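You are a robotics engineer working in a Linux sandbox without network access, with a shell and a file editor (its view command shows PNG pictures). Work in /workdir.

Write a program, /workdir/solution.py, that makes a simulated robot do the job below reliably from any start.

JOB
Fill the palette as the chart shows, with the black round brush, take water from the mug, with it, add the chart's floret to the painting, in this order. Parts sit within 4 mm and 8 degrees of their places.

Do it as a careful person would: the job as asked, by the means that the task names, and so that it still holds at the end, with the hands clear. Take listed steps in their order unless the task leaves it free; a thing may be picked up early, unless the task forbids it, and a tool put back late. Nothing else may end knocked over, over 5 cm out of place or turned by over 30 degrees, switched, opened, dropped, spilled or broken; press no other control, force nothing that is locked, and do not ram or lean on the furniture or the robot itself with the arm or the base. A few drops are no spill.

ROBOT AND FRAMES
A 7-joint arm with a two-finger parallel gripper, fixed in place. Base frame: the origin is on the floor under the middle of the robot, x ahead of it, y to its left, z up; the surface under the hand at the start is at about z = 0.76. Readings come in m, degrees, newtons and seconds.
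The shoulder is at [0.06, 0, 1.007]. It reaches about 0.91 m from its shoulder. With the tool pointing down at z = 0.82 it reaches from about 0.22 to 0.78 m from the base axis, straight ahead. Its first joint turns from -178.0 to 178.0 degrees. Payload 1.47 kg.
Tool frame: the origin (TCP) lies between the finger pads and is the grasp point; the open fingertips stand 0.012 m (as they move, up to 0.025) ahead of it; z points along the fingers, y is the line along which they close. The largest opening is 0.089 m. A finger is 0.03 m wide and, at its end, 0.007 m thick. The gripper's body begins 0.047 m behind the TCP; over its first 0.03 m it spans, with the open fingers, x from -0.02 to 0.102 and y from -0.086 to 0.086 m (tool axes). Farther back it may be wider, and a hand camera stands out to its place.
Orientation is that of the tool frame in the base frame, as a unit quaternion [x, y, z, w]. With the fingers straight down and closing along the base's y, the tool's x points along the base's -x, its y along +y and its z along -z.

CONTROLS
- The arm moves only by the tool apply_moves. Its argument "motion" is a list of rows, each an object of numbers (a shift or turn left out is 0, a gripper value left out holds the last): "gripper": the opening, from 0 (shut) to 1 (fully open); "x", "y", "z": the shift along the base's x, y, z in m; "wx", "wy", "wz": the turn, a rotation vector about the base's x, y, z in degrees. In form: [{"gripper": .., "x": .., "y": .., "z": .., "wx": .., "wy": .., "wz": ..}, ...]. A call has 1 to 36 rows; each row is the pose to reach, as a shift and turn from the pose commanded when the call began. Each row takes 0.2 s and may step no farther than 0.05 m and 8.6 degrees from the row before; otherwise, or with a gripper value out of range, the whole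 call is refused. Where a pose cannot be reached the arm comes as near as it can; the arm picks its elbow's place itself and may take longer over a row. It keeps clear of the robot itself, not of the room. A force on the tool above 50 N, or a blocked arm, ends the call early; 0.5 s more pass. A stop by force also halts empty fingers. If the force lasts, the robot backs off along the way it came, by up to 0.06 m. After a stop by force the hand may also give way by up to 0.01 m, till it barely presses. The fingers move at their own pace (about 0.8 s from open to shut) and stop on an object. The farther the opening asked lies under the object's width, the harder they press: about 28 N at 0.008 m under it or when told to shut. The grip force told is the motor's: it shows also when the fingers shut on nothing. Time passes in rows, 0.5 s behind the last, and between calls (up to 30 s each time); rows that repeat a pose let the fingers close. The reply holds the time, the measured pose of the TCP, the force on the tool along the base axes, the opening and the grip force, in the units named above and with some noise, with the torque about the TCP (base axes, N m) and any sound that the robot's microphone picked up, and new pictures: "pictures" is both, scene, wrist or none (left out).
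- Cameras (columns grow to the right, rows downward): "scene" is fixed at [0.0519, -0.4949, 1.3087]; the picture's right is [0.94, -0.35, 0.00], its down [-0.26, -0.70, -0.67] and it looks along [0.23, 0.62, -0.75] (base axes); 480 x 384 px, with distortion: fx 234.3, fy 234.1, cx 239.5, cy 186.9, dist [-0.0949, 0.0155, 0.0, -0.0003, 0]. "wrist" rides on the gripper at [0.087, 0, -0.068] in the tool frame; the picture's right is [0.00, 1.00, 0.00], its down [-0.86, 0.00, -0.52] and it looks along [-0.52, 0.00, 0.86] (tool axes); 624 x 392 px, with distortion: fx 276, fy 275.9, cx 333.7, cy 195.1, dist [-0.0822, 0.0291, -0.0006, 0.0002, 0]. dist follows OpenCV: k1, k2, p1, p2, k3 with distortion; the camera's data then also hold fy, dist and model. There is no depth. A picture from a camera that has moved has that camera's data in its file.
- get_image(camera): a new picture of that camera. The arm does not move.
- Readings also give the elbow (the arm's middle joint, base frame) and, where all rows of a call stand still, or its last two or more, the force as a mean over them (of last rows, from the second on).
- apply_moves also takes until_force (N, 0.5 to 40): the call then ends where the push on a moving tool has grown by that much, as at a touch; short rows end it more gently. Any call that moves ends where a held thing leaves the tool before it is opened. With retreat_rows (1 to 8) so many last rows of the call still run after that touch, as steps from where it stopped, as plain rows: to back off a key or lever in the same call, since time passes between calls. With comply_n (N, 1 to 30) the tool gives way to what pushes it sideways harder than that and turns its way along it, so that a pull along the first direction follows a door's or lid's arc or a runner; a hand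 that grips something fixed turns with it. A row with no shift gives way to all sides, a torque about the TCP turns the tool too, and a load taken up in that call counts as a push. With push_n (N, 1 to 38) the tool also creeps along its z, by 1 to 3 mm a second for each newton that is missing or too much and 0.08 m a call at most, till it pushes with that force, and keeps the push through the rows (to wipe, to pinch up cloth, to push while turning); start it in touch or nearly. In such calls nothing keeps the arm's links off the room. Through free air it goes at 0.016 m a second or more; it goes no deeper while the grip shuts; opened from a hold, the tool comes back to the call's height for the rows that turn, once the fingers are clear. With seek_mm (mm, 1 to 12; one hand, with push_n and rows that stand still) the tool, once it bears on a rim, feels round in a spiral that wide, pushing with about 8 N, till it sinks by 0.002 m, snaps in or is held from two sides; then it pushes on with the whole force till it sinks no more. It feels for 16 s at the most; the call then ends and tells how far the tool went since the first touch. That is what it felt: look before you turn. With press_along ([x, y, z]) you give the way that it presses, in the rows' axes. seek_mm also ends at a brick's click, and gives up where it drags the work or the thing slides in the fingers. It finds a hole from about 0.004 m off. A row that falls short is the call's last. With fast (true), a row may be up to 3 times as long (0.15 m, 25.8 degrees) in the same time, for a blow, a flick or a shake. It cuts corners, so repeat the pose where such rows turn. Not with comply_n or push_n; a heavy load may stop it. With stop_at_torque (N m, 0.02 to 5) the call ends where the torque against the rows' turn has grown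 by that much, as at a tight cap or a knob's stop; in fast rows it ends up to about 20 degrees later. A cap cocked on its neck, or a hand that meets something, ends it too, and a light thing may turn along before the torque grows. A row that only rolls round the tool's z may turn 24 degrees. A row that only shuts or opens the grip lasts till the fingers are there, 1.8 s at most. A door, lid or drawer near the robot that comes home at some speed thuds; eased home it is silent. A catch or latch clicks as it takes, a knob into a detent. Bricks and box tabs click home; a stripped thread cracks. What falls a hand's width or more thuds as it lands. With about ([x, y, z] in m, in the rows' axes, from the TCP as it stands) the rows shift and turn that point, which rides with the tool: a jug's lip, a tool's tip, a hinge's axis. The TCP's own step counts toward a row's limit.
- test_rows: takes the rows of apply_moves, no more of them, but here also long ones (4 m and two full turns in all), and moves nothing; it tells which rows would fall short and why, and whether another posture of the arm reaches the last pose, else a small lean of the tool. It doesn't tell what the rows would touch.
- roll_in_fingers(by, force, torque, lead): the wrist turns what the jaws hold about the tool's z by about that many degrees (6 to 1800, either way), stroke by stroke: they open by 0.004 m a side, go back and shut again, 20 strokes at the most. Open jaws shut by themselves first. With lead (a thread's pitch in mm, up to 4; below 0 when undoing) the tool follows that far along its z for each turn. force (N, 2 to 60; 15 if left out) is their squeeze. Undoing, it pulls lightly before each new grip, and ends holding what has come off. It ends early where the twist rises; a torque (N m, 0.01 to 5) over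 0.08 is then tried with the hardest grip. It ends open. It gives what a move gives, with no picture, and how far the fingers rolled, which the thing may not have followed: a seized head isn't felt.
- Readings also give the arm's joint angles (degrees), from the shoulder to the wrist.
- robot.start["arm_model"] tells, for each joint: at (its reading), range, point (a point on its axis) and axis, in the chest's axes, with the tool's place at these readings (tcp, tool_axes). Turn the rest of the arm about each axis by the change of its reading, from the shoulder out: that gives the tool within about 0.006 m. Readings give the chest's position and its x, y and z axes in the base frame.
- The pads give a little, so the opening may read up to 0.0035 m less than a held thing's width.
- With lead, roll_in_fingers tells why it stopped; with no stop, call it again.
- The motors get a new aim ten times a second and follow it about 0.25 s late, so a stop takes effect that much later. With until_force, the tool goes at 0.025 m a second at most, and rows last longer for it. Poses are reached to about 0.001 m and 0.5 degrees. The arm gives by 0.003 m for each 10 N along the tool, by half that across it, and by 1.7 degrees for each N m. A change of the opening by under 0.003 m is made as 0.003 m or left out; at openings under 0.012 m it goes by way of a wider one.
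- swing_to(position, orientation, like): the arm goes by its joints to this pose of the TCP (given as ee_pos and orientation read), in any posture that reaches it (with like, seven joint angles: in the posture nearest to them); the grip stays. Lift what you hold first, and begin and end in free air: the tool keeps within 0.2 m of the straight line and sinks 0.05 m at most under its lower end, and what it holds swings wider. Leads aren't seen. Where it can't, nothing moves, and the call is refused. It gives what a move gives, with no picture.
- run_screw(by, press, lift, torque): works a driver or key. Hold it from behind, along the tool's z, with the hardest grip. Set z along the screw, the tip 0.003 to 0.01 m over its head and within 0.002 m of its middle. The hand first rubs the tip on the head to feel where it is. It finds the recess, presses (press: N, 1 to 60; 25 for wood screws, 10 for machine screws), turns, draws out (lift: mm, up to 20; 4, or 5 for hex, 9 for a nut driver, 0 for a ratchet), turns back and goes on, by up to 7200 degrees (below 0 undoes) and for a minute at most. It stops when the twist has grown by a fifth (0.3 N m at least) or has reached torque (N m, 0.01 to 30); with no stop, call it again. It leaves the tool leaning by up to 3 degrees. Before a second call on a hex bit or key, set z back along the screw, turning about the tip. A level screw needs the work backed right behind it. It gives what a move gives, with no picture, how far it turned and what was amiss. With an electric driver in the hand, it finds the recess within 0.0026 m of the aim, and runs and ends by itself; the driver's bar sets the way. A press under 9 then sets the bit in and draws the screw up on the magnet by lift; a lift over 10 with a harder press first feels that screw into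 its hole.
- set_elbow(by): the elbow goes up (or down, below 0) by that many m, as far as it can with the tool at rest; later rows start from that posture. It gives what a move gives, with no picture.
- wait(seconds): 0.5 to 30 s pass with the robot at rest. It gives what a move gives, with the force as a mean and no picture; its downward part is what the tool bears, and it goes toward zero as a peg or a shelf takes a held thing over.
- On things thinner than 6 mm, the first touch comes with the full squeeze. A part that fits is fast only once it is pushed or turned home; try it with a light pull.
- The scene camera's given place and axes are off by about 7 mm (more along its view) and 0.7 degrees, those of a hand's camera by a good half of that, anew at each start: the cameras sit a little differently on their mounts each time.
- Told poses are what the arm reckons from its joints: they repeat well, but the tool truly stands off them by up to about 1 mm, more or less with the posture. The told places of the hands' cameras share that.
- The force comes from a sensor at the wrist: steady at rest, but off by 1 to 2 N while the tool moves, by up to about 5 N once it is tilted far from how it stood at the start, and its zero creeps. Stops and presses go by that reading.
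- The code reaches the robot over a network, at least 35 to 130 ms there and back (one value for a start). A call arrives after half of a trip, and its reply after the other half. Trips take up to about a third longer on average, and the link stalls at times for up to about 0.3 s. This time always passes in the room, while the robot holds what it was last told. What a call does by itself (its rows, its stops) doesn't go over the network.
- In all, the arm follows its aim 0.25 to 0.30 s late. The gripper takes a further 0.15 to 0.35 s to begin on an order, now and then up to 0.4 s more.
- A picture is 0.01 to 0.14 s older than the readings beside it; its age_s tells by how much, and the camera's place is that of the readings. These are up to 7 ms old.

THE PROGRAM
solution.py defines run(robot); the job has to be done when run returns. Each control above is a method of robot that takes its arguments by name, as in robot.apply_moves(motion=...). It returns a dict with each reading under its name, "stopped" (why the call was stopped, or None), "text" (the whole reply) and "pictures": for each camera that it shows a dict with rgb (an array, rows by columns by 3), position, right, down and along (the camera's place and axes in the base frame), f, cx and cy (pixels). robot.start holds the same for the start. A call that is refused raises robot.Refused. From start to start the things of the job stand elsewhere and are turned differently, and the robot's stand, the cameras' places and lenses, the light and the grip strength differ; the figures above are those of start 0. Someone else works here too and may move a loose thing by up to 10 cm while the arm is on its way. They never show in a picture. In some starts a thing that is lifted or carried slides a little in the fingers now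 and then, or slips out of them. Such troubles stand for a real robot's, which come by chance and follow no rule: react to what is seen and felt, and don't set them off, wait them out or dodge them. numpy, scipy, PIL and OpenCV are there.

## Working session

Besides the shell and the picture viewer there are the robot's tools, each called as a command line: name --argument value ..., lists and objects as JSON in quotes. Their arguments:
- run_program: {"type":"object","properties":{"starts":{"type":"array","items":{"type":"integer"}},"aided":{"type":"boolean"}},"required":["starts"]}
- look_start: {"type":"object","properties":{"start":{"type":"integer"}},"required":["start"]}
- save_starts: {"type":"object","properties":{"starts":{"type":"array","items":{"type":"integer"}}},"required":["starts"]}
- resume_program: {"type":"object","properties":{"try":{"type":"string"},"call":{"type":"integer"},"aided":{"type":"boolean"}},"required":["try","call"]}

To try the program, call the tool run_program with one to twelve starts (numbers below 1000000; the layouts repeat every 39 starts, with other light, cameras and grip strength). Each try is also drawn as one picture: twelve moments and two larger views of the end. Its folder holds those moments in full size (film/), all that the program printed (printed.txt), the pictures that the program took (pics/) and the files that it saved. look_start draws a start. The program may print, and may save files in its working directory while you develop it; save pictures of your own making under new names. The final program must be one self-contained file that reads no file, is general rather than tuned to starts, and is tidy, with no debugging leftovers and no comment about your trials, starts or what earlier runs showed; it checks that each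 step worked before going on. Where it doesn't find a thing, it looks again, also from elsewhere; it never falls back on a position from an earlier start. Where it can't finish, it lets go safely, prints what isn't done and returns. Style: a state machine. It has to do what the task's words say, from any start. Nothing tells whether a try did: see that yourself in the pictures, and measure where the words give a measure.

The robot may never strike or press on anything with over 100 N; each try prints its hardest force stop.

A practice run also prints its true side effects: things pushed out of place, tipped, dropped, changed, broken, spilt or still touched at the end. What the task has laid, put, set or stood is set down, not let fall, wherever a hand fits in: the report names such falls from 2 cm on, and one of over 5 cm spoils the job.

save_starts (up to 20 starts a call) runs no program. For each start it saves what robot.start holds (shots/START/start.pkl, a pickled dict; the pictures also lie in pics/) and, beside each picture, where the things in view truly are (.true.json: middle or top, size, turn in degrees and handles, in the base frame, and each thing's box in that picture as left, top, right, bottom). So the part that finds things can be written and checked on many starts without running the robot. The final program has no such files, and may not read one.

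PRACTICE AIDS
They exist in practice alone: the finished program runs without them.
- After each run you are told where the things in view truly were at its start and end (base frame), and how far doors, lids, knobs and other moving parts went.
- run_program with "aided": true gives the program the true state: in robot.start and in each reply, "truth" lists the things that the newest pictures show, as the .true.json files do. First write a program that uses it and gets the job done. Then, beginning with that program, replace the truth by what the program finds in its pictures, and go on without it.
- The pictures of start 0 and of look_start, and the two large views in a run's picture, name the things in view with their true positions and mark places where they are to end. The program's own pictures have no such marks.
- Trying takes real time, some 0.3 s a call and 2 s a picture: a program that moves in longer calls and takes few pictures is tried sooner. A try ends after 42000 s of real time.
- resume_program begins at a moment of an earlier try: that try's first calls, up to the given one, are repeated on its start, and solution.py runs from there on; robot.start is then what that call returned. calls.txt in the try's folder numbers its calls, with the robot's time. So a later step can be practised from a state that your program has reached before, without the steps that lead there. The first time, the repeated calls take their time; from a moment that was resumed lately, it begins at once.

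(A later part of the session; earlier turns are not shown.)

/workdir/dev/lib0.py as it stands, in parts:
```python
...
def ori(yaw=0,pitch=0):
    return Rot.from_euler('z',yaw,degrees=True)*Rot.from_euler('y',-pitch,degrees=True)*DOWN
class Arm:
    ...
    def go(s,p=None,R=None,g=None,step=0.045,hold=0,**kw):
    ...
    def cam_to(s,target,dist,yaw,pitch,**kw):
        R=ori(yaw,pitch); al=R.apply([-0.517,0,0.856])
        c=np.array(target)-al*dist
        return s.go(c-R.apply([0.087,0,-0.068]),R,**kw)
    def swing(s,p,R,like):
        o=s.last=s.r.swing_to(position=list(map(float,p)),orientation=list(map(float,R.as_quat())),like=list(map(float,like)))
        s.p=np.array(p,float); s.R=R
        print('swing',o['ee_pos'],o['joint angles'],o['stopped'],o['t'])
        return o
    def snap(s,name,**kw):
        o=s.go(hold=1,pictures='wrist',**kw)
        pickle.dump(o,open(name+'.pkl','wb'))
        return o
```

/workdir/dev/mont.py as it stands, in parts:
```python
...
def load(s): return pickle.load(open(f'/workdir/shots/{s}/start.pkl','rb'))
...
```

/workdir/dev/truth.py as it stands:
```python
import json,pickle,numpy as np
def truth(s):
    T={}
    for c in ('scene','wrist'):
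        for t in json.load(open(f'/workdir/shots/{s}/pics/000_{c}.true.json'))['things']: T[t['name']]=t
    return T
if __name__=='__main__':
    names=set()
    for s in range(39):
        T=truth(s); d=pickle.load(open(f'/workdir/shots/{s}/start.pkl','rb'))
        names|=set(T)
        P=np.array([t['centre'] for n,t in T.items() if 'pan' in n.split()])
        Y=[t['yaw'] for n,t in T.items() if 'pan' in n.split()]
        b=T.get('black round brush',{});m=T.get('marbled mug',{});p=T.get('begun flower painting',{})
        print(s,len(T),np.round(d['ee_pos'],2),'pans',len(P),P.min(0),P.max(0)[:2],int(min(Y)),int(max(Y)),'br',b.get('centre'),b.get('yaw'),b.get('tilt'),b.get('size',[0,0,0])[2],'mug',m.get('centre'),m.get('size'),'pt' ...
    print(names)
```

View /workdir/v/a.png

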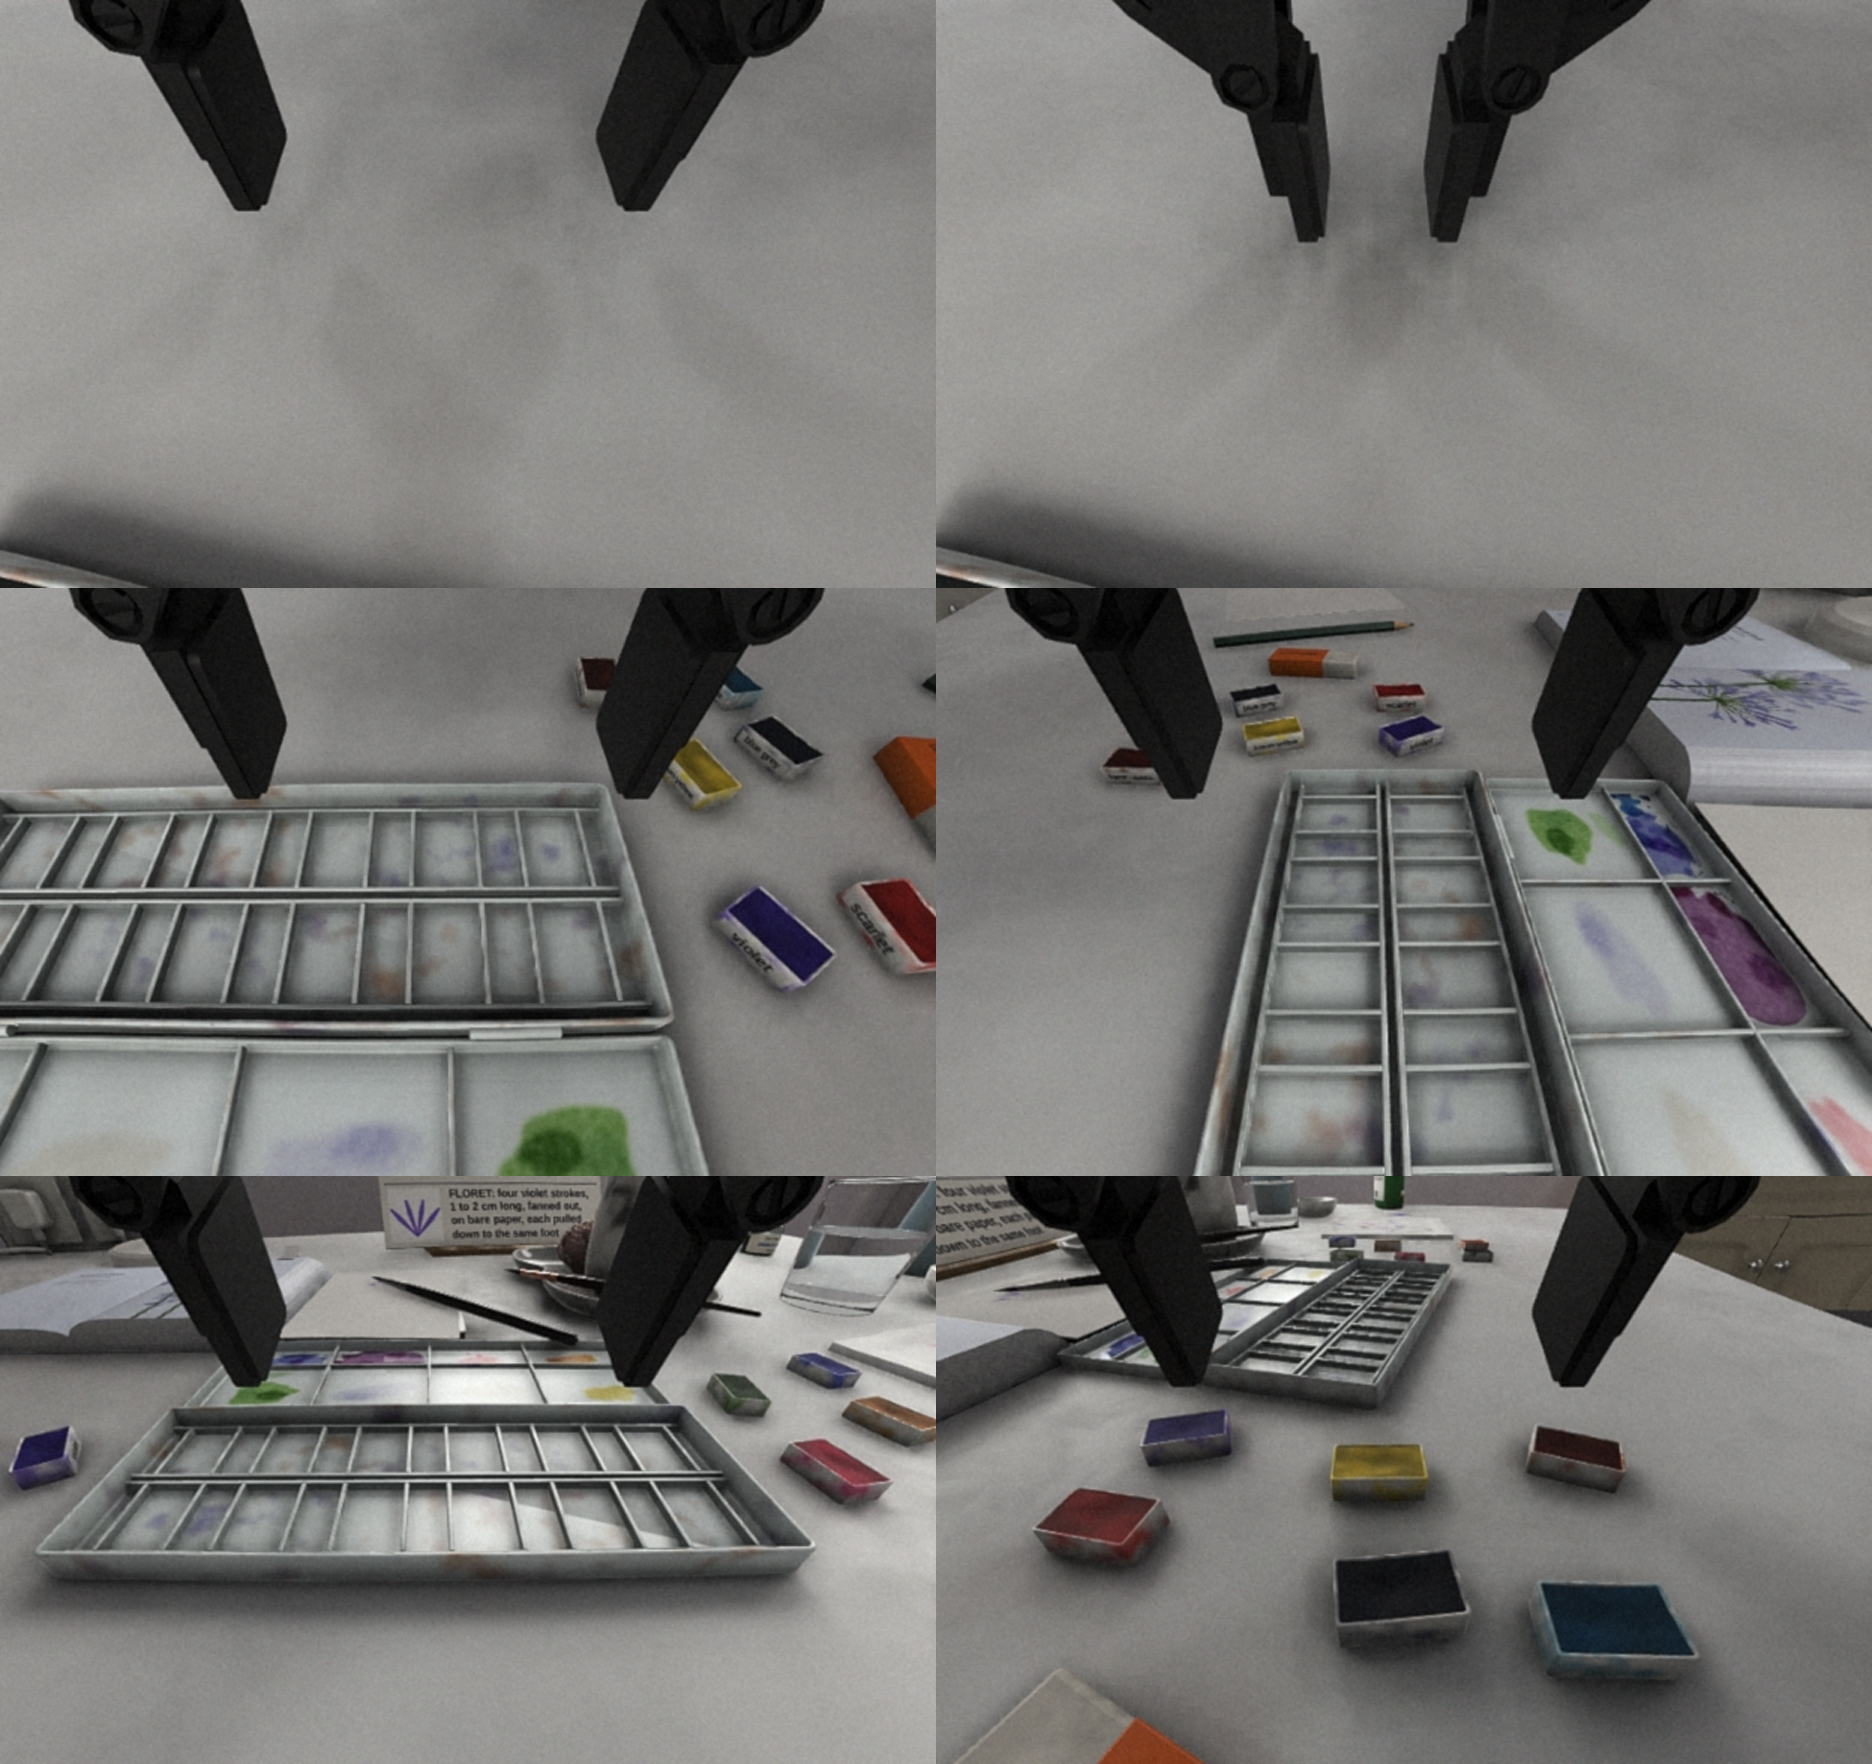

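View /workdir/runs/005_start3/film.png

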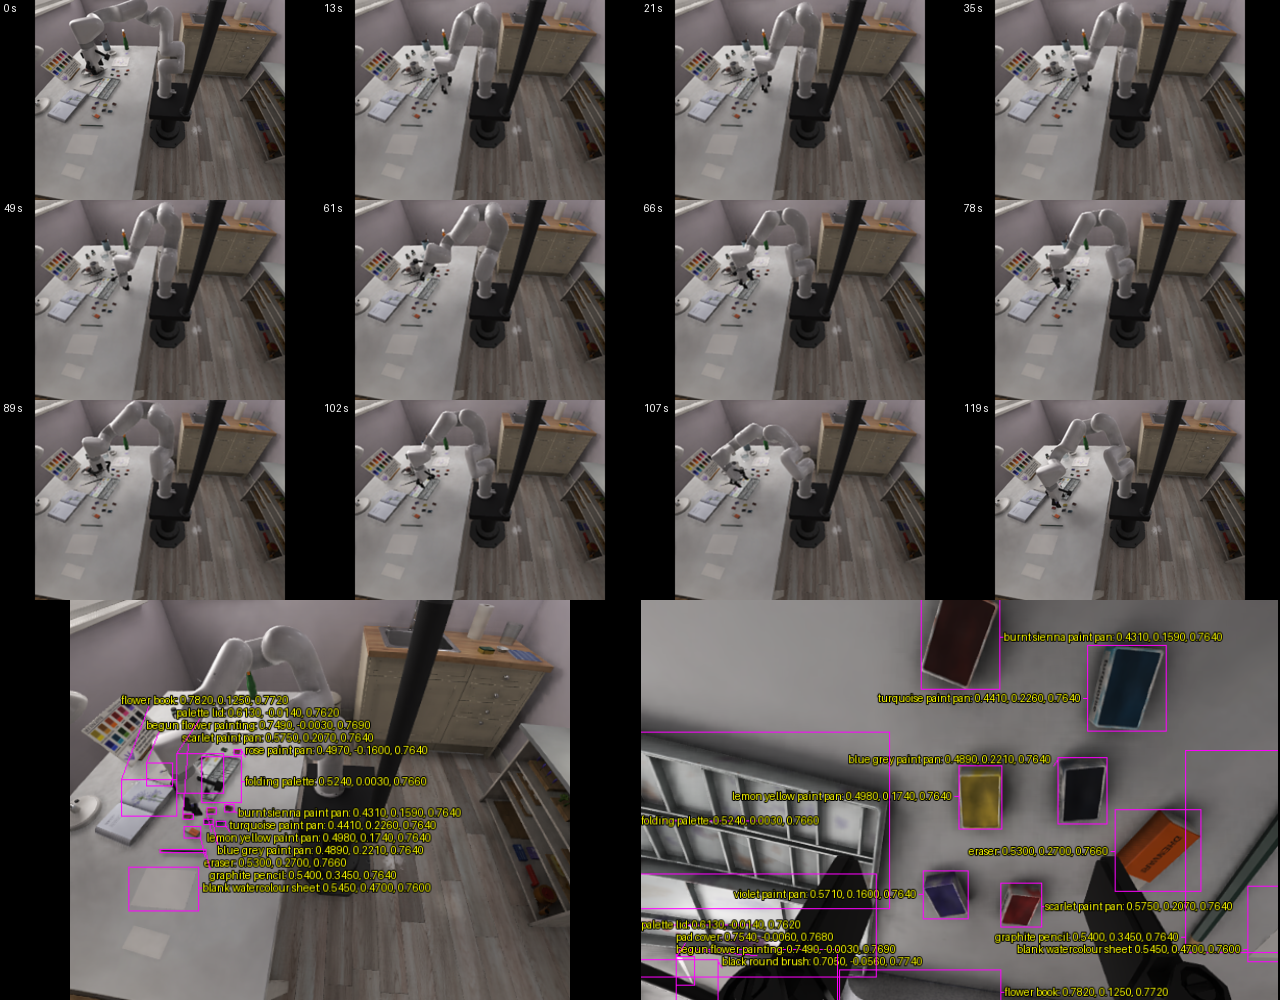

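```bash
cd /workdir && cat > dev/geo.py <<'E'
import pickle,glob
import numpy as np, cv2
from scipy.spatial.transform import Rotation as Rot
from scipy import ndimage as ndi
from scipy.optimize import least_squares
class V:
    def __init__(s,f):
        o=pickle.load(open(f,'rb')); p=o['pictures']['wrist']; s.o=o
        s.rgb=p['rgb']; s.g=s.rgb.astype(np.float32).mean(2)
        s.Rt=Rot.from_quat(o['orientation']).as_matrix(); s.pt=np.array(o['ee_pos'])
        s.R0=Rot.from_matrix(np.c_[p['right'],p['down'],p['along']]).as_matrix(); s.c0=np.array(p['position']); s.p=p
        s.set(np.zeros(6))
    def set(s,k):
        s.c=s.c0+s.R0@k[:3]; s.R=s.R0@Rot.from_rotvec(k[3:]).as_matrix()
    def proj(s,X):
        return s.projc((X-s.c)@s.R)
    def projc(s,q):
        z=np.maximum(q[...,2],1e-3); x=q[...,0]/z; y=q[...,1]/z; k1,k2,p1,p2,k3=s.p['dist']; r=x*x+y*y
        d=1+r*(k1+r*k2)
        return np.stack([s.p['f']*(x*d+2*p1*x*y+p2*(r+2*x*x))+s.p['cx'],s.p['fy']*(y*d+p1*(r+2*y*y)+2*p2*x*y)+s.p['cy']],-1)
    def rayc(s,uv):
        K=np.array([[s.p['f'],0,s.p['cx']],[0,s.p['fy'],s.p['cy']],[0,0,1]])
        n=cv2.undistortPointsIter(np.array(uv,float).reshape(-1,1,2),K,np.array(s.p['dist']),None,None,(3,30,1e-9)).reshape(-1,2)
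        return np.c_[n,np.ones(len(n))]
    def ray(s,uv): return s.rayc(uv)@s.R.T
    def top(s,c,yaw,w,h,res):
        u=(np.arange(int(w/res))-int(w/res)/2)*res; v=(np.arange(int(h/res))-int(h/res)/2)*res
        U,W=np.meshgrid(u,v); a=np.radians(yaw)
        X=np.array(c)+U[...,None]*[np.sin(a),-np.cos(a),0]-W[...,None]*[np.cos(a),np.sin(a),0]
        m=s.proj(X).astype(np.float32)
        return cv2.remap(s.rgb,m[...,0],m[...,1],cv2.INTER_CUBIC)
E
cat > dev/fitpal.py <<'E'
from geo import *
np.set_printoptions(suppress=True,precision=3,linewidth=150)
Vs=[V(f) for f in sorted(glob.glob('runs/005_start3/cal*.pkl'))]
fing=ndi.binary_dilation(V('runs/005_start3/fing100.pkl').g<70,iterations=8); fing[:100]=False
# params: k6, x,y,z,yaw, pitch,w, r1,r2, L,W,H
def pts(P):
    pitch,w,r1,r2,L,W,H=P[10:17]
    X=[];T=[];G=[]
    for i in range(6):
        for s in (-1,1):
            for a in (-1,1):
                for t in np.linspace(0.009,0.028,5):
                    X.append([a*t,(i-2.5)*pitch+s*w/2,0]);T.append([1,0,0]);G.append(0)
    for i in range(6):
        for t in (-0.005,0,0.005):
            for r in (-r2,-r1,r1,r2): X.append([r,(i-2.5)*0.038+t,0]);T.append([0,1,0]);G.append(1)
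            for r in (-W,W): X.append([r,(i-2.5)*0.038+t,H]);T.append([0,1,0]);G.append(2)
    for t in np.linspace(-0.035,0.035,10):
        for s in (-1,1): X.append([t,s*L,H]);T.append([1,0,0]);G.append(2)
    R=Rot.from_euler('z',P[9]).as_matrix()
    return np.array(X)@R.T+P[6:9],np.array(T)@R.T,np.array(G)
def ridge(v,X,T,rng):
    u=v.proj(X); t=v.proj(X+T*1e-4)-u; t/=np.linalg.norm(t,axis=1)[:,None]; n=np.c_[-t[:,1],t[:,0]]
    s=np.arange(-rng-2,rng+2.01,0.25)
    q=u[:,None]+n[:,None]*s[None,:,None]
    pr=ndi.map_coordinates(ndi.gaussian_filter(v.g,0.8),[q[...,1],q[...,0]],order=3)
    sc=pr[:,8:-8]-np.maximum(pr[:,:-16],pr[:,16:])*0.5-0.25*(pr[:,:-16]+pr[:,16:])
    j=sc.argmax(1); ok=(sc.max(1)>3)&(j>0)&(j<sc.shape[1]-1)&(u[:,0]>8)&(u[:,0]<615)&(u[:,1]>8)&(u[:,1]<384)
    ok&=~ndi.map_coordinates(fing,[u[:,1],u[:,0]],order=0)
    return ok,u+n*s[8:-8][j][:,None],n
if __name__=='__main__':
    P=np.r_[np.zeros(6),0.524,0.003,0.7645,np.radians(-11),0.038,0.0225,0.002,0.0355,0.1185,0.0435,0.0075]
    # coarse: SIFT free init by search over camera translation
    X,T,G=pts(P); best=[]
    Rm=[np.clip(ndi.gaussian_filter(v.g,1.2)-ndi.gaussian_filter(v.g,3.5),-8,8)*~fing for v in Vs]
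    for kx in np.arange(-6,6.1,1):
      for ky in np.arange(-6,6.1,1):
        for kz in np.arange(-8,8.1,1):
            k=np.r_[kx,ky,kz,0,0,0]*1e-3; sc=0
            for v,r in zip(Vs,Rm):
                v.set(k); u=v.proj(X); sc+=ndi.map_coordinates(r,[u[:,1],u[:,0]],order=1).sum()
            best.append((sc,kx,ky,kz))
    best.sort(reverse=True); print(best[:3]); P[:3]=np.array(best[0][1:])*1e-3
    P=np.r_[P,np.zeros(3*len(Vs))]
    for rng in (4,3,3,2,2,1.5):
        X,T,G=pts(P); M=[]
        for i,v in enumerate(Vs): v.set(P[:6]); M.append(ridge(v,X+P[17+3*i:20+3*i],T,rng))
        def res(P):
            X,T,G=pts(P); r=[]
            for i,(v,(ok,q,n)) in enumerate(zip(Vs,M)):
                v.set(P[:6]); r.append(((v.proj(X[ok]+P[17+3*i:20+3*i])-q[ok])*n[ok]).sum(1))
            r=np.concatenate(r); r=np.sign(r)*np.sqrt(np.log1p((r/0.4)**2))*0.4
            return np.r_[r,P[17:]/0.0005*0.5]
        o=least_squares(res,P,x_scale=1e-3,max_nfev=12); P=o.x
        print(rng,len(o.fun),np.std(o.fun).round(3),P[:3]*1e3,np.degrees(P[3:6]),P[6:9]*1e3,np.degrees(P[9]).round(2),P[10:17]*1e3)
    print(P[17:].reshape(-1,3)*1e3)
    np.save('dev/P3.npy',P)
E
PYTHONPATH=dev python3 dev/fitpal.py
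```

```text
Traceback (most recent call last):
  File "/workdir/dev/fitpal.py", line 1, in <module>
    from geo import *
  File "/workdir/dev/geo.py", line 2, in <module>
    import numpy as np, cv2
ModuleNotFoundError: No module named 'cv2'
```

```bash
cd /workdir && time python3 dev/fitpal.py
```

```text
[(np.float32(9360.542), np.float64(2.0), np.float64(-1.0), np.float64(5.0)), (np.float32(9214.594), np.float64(2.0), np.float64(-1.0), np.float64(4.0)), (np.float32(8848.626), np.float64(2.0), np.float64(-2.0), np.float64(4.0))]
4 3384 0.288 [ 2.314 -0.703  2.087] [-0.321 -0.134  0.218] [522.419   3.878 765.448] -10.76 [ 38.522  22.97    2.293  36.529 118.361  43.11    6.421]
3 3852 0.239 [ 2.162 -0.612  2.181] [-0.299 -0.083  0.174] [522.37    3.861 765.472] -10.7 [ 38.492  22.958   2.325  36.522 118.347  43.131   6.469]
3 3848 0.239 [ 2.178 -0.606  2.178] [-0.296 -0.09   0.189] [522.375   3.862 765.472] -10.71 [ 38.494  22.957   2.321  36.517 118.35   43.129   6.475]
2 3821 0.231 [ 2.162 -0.601  2.176] [-0.295 -0.084  0.18 ] [522.367   3.861 765.474] -10.7 [ 38.494  22.955   2.325  36.519 118.363  43.131   6.461]
2 3819 0.231 [ 2.18  -0.614  2.17 ] [-0.299 -0.09   0.191] [522.371   3.864 765.475] -10.72 [ 38.496  22.958   2.323  36.515 118.373  43.133   6.454]
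1.5 3779 0.221 [ 2.168 -0.598  2.201] [-0.293 -0.087  0.187] [522.359   3.864 765.464] -10.71 [ 38.49   22.953   2.322  36.515 118.389  43.131   6.41 ]
[[-0.055 -0.331 -0.331]
 [ 0.11  -0.464  0.055]
 [ 0.105  0.178  0.129]
 [-0.042 -0.044 -0.064]
 [-0.179  0.117 -0.025]
 [ 0.192  0.088  0.156]
 [ 0.048  0.172  0.087]
 [-0.078  0.377  0.244]
 [-0.042 -0.132 -0.047]
 [ 0.09   0.107 -0.202]
 [ 0.273 -0.01   0.037]
 [-0.04   0.004  0.04 ]
 [-0.137 -0.027 -0.071]
 [-0.015 -0.049 -0.082]
 [ 0.007  0.017  0.026]
 [-0.374 -0.01  -0.257]
 [ 0.132  0.004  0.3  ]]
real	0m10.077s
user	0m15.759s
sys	0m0.179s
```

```bash
cd /workdir
cat > dev/kin.py <<'E'
import pickle,numpy as np
from scipy.spatial.transform import Rotation as Rot
from scipy.optimize import least_squares
from lib0 import ori
np.set_printoptions(suppress=True,precision=3,linewidth=170)
M=pickle.load(open('/workdir/shots/0/start.pkl','rb'))['arm_model']
at=np.array(M['at']);pt=np.array(M['point']);ax=np.array(M['axis']);rg=np.array(M['range'])
def fk(q):
    R=np.eye(3);t=np.zeros(3);P=[]
    for i in range(7):
        P.append(R@pt[i]+t)
        Ri=Rot.from_rotvec(ax[i]*np.radians(q[i]-at[i])).as_matrix()
        t=t+R@(pt[i]-Ri@pt[i]);R=R@Ri
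    o=np.array([0,0,1.007])
    return R@M['tcp']+t+o,R@np.array(M['tool_axes']).T,np.array(P)+o
def ik(p,R,q0,w3=1e-4):
    def f(q):
        a,b,_=fk(q); return np.r_[a-p,0.3*Rot.from_matrix(b@R.as_matrix().T).as_rotvec(),1e-5*(q-q0)*[0.1,.1,3,.1,.1,.1,.1]]
    o=least_squares(f,q0,bounds=(rg[:,0],rg[:,1]),x_scale=50); return o.x,np.linalg.norm(o.fun[:6])
if __name__=='__main__':
    for p in ([0.675,-0.125,0.785],[0.675,0.075,0.785],[0.725,-0.07,0.785],[0.725,0.075,0.785]):
        q=np.array([0,30,0,80,0,60,0.])
        for th in (0,15,30,40,45,50,55,60,65):
            q,e=ik(np.array(p),ori(213,-th),q); P=fk(q)[2]
            if th in(0,45,55,65): print(p,th,q.round(0),round(e,4),'wrist',P[5])
    for z in (0.82,0.92,0.97):
        for ph in (0,5,10,20):
            q=np.array([0,30,0,80,0,60,0.])
            for x in np.arange(0.66,0.95,0.005):
                q,e=ik(np.array([x,0,z]),ori(180,-ph),q)
                if e>5e-4 or q[3]<35: print(z,ph,x-0.065,q.round(0));break
E
python3 dev/kin.py
python3 - <<'E'
import sys; sys.path.insert(0,'/workdir/dev')
from truth import *
import itertools
# free room beside each pan (for a 30 mm wide finger)
def outline(t,n=30):
    a=np.radians(t['yaw']);R=np.array([[np.cos(a),-np.sin(a)],[np.sin(a),np.cos(a)]]);w,l=t['size'][0]/2,t['size'][1]/2
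    s=np.linspace(-1,1,n);o=np.ones(n)
    return np.vstack([np.c_[s*w,o*l],np.c_[s*w,-o*l],np.c_[o*w,s*l],np.c_[-o*w,s*l]])@R.T+t['centre'][:2],R
out=[];mg=[]
for s in range(39):
    T=truth(s);P=[t for n,t in T.items() if n.endswith('pan')]
    b=np.array(T['black round brush']['centre'])
    O=P+[dict(name='pal',centre=b+[-0.181,0.059,0],size=[0.238,0.088],yaw=-101),dict(name='lid',centre=b+[-0.092,0.042,0],size=[0.238,0.088],yaw=-101),dict(name='er',centre=b+[-0.175,0.326,0],size=[0.062,0.022],yaw=-20)]
    for p in P:
        _,R=outline(p)
        mg.append((round(np.linalg.norm(np.array(p['centre'][:2])-T['marbled mug']['centre'][:2]),3),s,p['name']))
        for o in O:
            if o is p: continue
            q=(outline(o,100)[0]-p['centre'][:2])@R; q=q[abs(q[:,1])<0.016]
            if len(q): out.append((round(1000*(abs(q[:,0]).min()-0.0095),1),s,p['name'],o['name']))
for o in sorted(out)[:12]: print(o)
print(sorted(mg)[:8])
E
```

```text
[0.675, -0.125, 0.785] 0 [-11.  43.   0.  87.  -0.  51. -44.] 0.0 wrist [ 0.601 -0.11   1.032]
[0.675, -0.125, 0.785] 45 [ -18.   36.    0.  107.   82.   34. -122.] 0.0 wrist [ 0.518 -0.151  0.988]
[0.675, -0.125, 0.785] 55 [ -22.   37.    0.  108.   96.   42. -136.] 0.0 wrist [ 0.503 -0.174  0.972]
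[0.675, -0.125, 0.785] 65 [ -25.   39.    0.  109.  104.   52. -146.] 0.0 wrist [ 0.487 -0.197  0.947]
[0.675, 0.075, 0.785] 0 [  7.  41.   0.  89.  -0.  50. -26.] 0.0 wrist [0.6   0.066 1.032]
[0.675, 0.075, 0.785] 45 [   6.   33.    0.  111.  107.   20. -128.] 0.0 wrist [0.523 0.048 0.992]
[0.675, 0.075, 0.785] 55 [   2.   33.    0.  114.  124.   30. -147.] 0.0 wrist [0.513 0.02  0.979]
[0.675, 0.075, 0.785] 65 [  -1.   34.    0.  118.  133.   43. -158.] 0.0 wrist [ 0.497 -0.007  0.953]
[0.725, -0.07, 0.785] 0 [ -6.  51.   0.  71.  -0.  58. -39.] 0.0 wrist [ 0.649 -0.062  1.032]
[0.725, -0.07, 0.785] 45 [ -11.   41.    0.   99.   83.   29. -116.] 0.0 wrist [ 0.561 -0.095  0.983]
[0.725, -0.07, 0.785] 55 [ -14.   41.    0.  101.   99.   37. -133.] 0.0 wrist [ 0.55  -0.117  0.969]
[0.725, -0.07, 0.785] 65 [ -17.   43.    0.  103.  110.   47. -144.] 0.0 wrist [ 0.535 -0.14   0.945]
[0.725, 0.075, 0.785] 0 [  6.  52.   0.  71.  -0.  58. -27.] 0.0 wrist [0.65  0.067 1.032]
[0.725, 0.075, 0.785] 45 [   6.   40.    0.  101.   96.   19. -117.] 0.0 wrist [0.562 0.05  0.984]
[0.725, 0.075, 0.785] 55 [   3.   40.    0.  103.  118.   28. -139.] 0.0 wrist [0.556 0.025 0.974]
[0.725, 0.075, 0.785] 65 [  -0.   41.    0.  106.  129.   40. -152.] 0.0 wrist [ 0.542 -0.002  0.95 ]
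0.82 0 0.7150000000000001 [ 0. 70.  0. 32.  0. 78.  0.]
0.82 5 0.7400000000000002 [-0. 75.  0. 23. -0. 77.  0.]
0.82 10 0.7600000000000002 [ 0. 76.  0. 24.  0. 71.  0.]
0.82 20 0.8000000000000003 [-0. 78.  0. 23. -0. 59.  0.]
0.92 0 0.7000000000000002 [-0. 66.  0. 23. -0. 91.  0.]
0.92 5 0.7200000000000002 [ 0. 60.  0. 34.  0. 81.  0.]
0.92 10 0.7450000000000001 [ 0. 65.  0. 27.  0. 78.  0.]
0.92 20 0.7850000000000001 [ 0. 63.  0. 35. -0. 62.  0.]
0.97 0 0.685 [ 0. 61.  0. 23. -0. 96.  0.]
0.97 5 0.7050000000000001 [ 0. 55.  0. 35.  0. 85.  0.]
0.97 10 0.7300000000000002 [ 0. 58.  0. 32.  0. 80.  0.]
0.97 20 0.7750000000000001 [ 0. 60.  0. 32. -0. 68.  0.]
(np.float64(14.5), 30, 'blue grey paint pan', 'lemon yellow paint pan')
(np.float64(14.6), 30, 'lemon yellow paint pan', 'blue grey paint pan')
(np.float64(15.6), 23, 'violet paint pan', 'scarlet paint pan')
(np.float64(15.8), 23, 'scarlet paint pan', 'violet paint pan')
(np.float64(15.9), 23, 'sap green paint pan', 'lid')
(np.float64(16.0), 20, 'blue grey paint pan', 'lemon yellow paint pan')
(np.float64(16.1), 20, 'lemon yellow paint pan', 'blue grey paint pan')
(np.float64(16.1), 24, 'lemon yellow paint pan', 'pal')
(np.float64(16.2), 35, 'sap green paint pan', 'lid')
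(np.float64(16.3), 21, 'sap green paint pan', 'ultramarine paint pan')
(np.float64(16.4), 21, 'ultramarine paint pan', 'sap green paint pan')
(np.float64(16.4), 37, 'orange paint pan', 'lamp black paint pan')
[(np.float64(0.131), 20, 'ultramarine paint pan'), (np.float64(0.135), 5, 'ultramarine paint pan'), (np.float64(0.137), 15, 'ultramarine paint pan'), (np.float64(0.14), 38, 'ultramarine paint pan'), (np.float64(0.141), 21, 'ultramarine paint pan'), (np.float64(0.141), 22, 'ultramarine paint pan'), (np.float64(0.143), 26, 'ultramarine paint pan'), (np.float64(0.144), 32, 'ultramarine paint pan')]
```

```bash
cd /workdir && cat dev/lib0.py - > solution.py <<'E'
def run(robot):
    import builtins
    a=Arm(robot)
    b=[t for t in robot.start['truth'] if t['name']=='black round brush'][0]['centre']
    o=np.array([b[0]-0.705,b[1]+0.056,0])
    pr=builtins.print; globals()['print']=lambda *x:None
    a.swing([0.52,0.1,1.0],ori(-15,20),[15,0,0,110,0,60,-140]); a.go(g=1); a.snap('chartfar')
    a.cam_to(o+[0.93,-0.16,0.88],0.32,-25,25); a.snap('chart')
    a.go([0.5,0,1.0])
    a.swing([0.41,0.03,1.01],ori(180,-31),[0,-20,0,130,0,40,0]); a.go(g=0,hold=3); a.snap('survey')
    a.cam_to(o+[0.47,0.17,0.76],0.24,180,-31); a.snap('left')
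    a.cam_to(o+[0.47,-0.17,0.76],0.24,180,-31); a.snap('right')
    a.go(a.p+[0,0,0.06])
    a.cam_to(o+[0.67,-0.13,0.76],0.33,180,-31); a.snap('far')
    a.cam_to(o+[0.70,-0.22,0.76],0.29,180,-31); a.snap('mug')
    a.cam_to(o+[0.68,-0.03,0.76],0.25,180,-31); a.snap('brush')
    pr(a.last['joint angles'])
E
```

```text
(no output)
```

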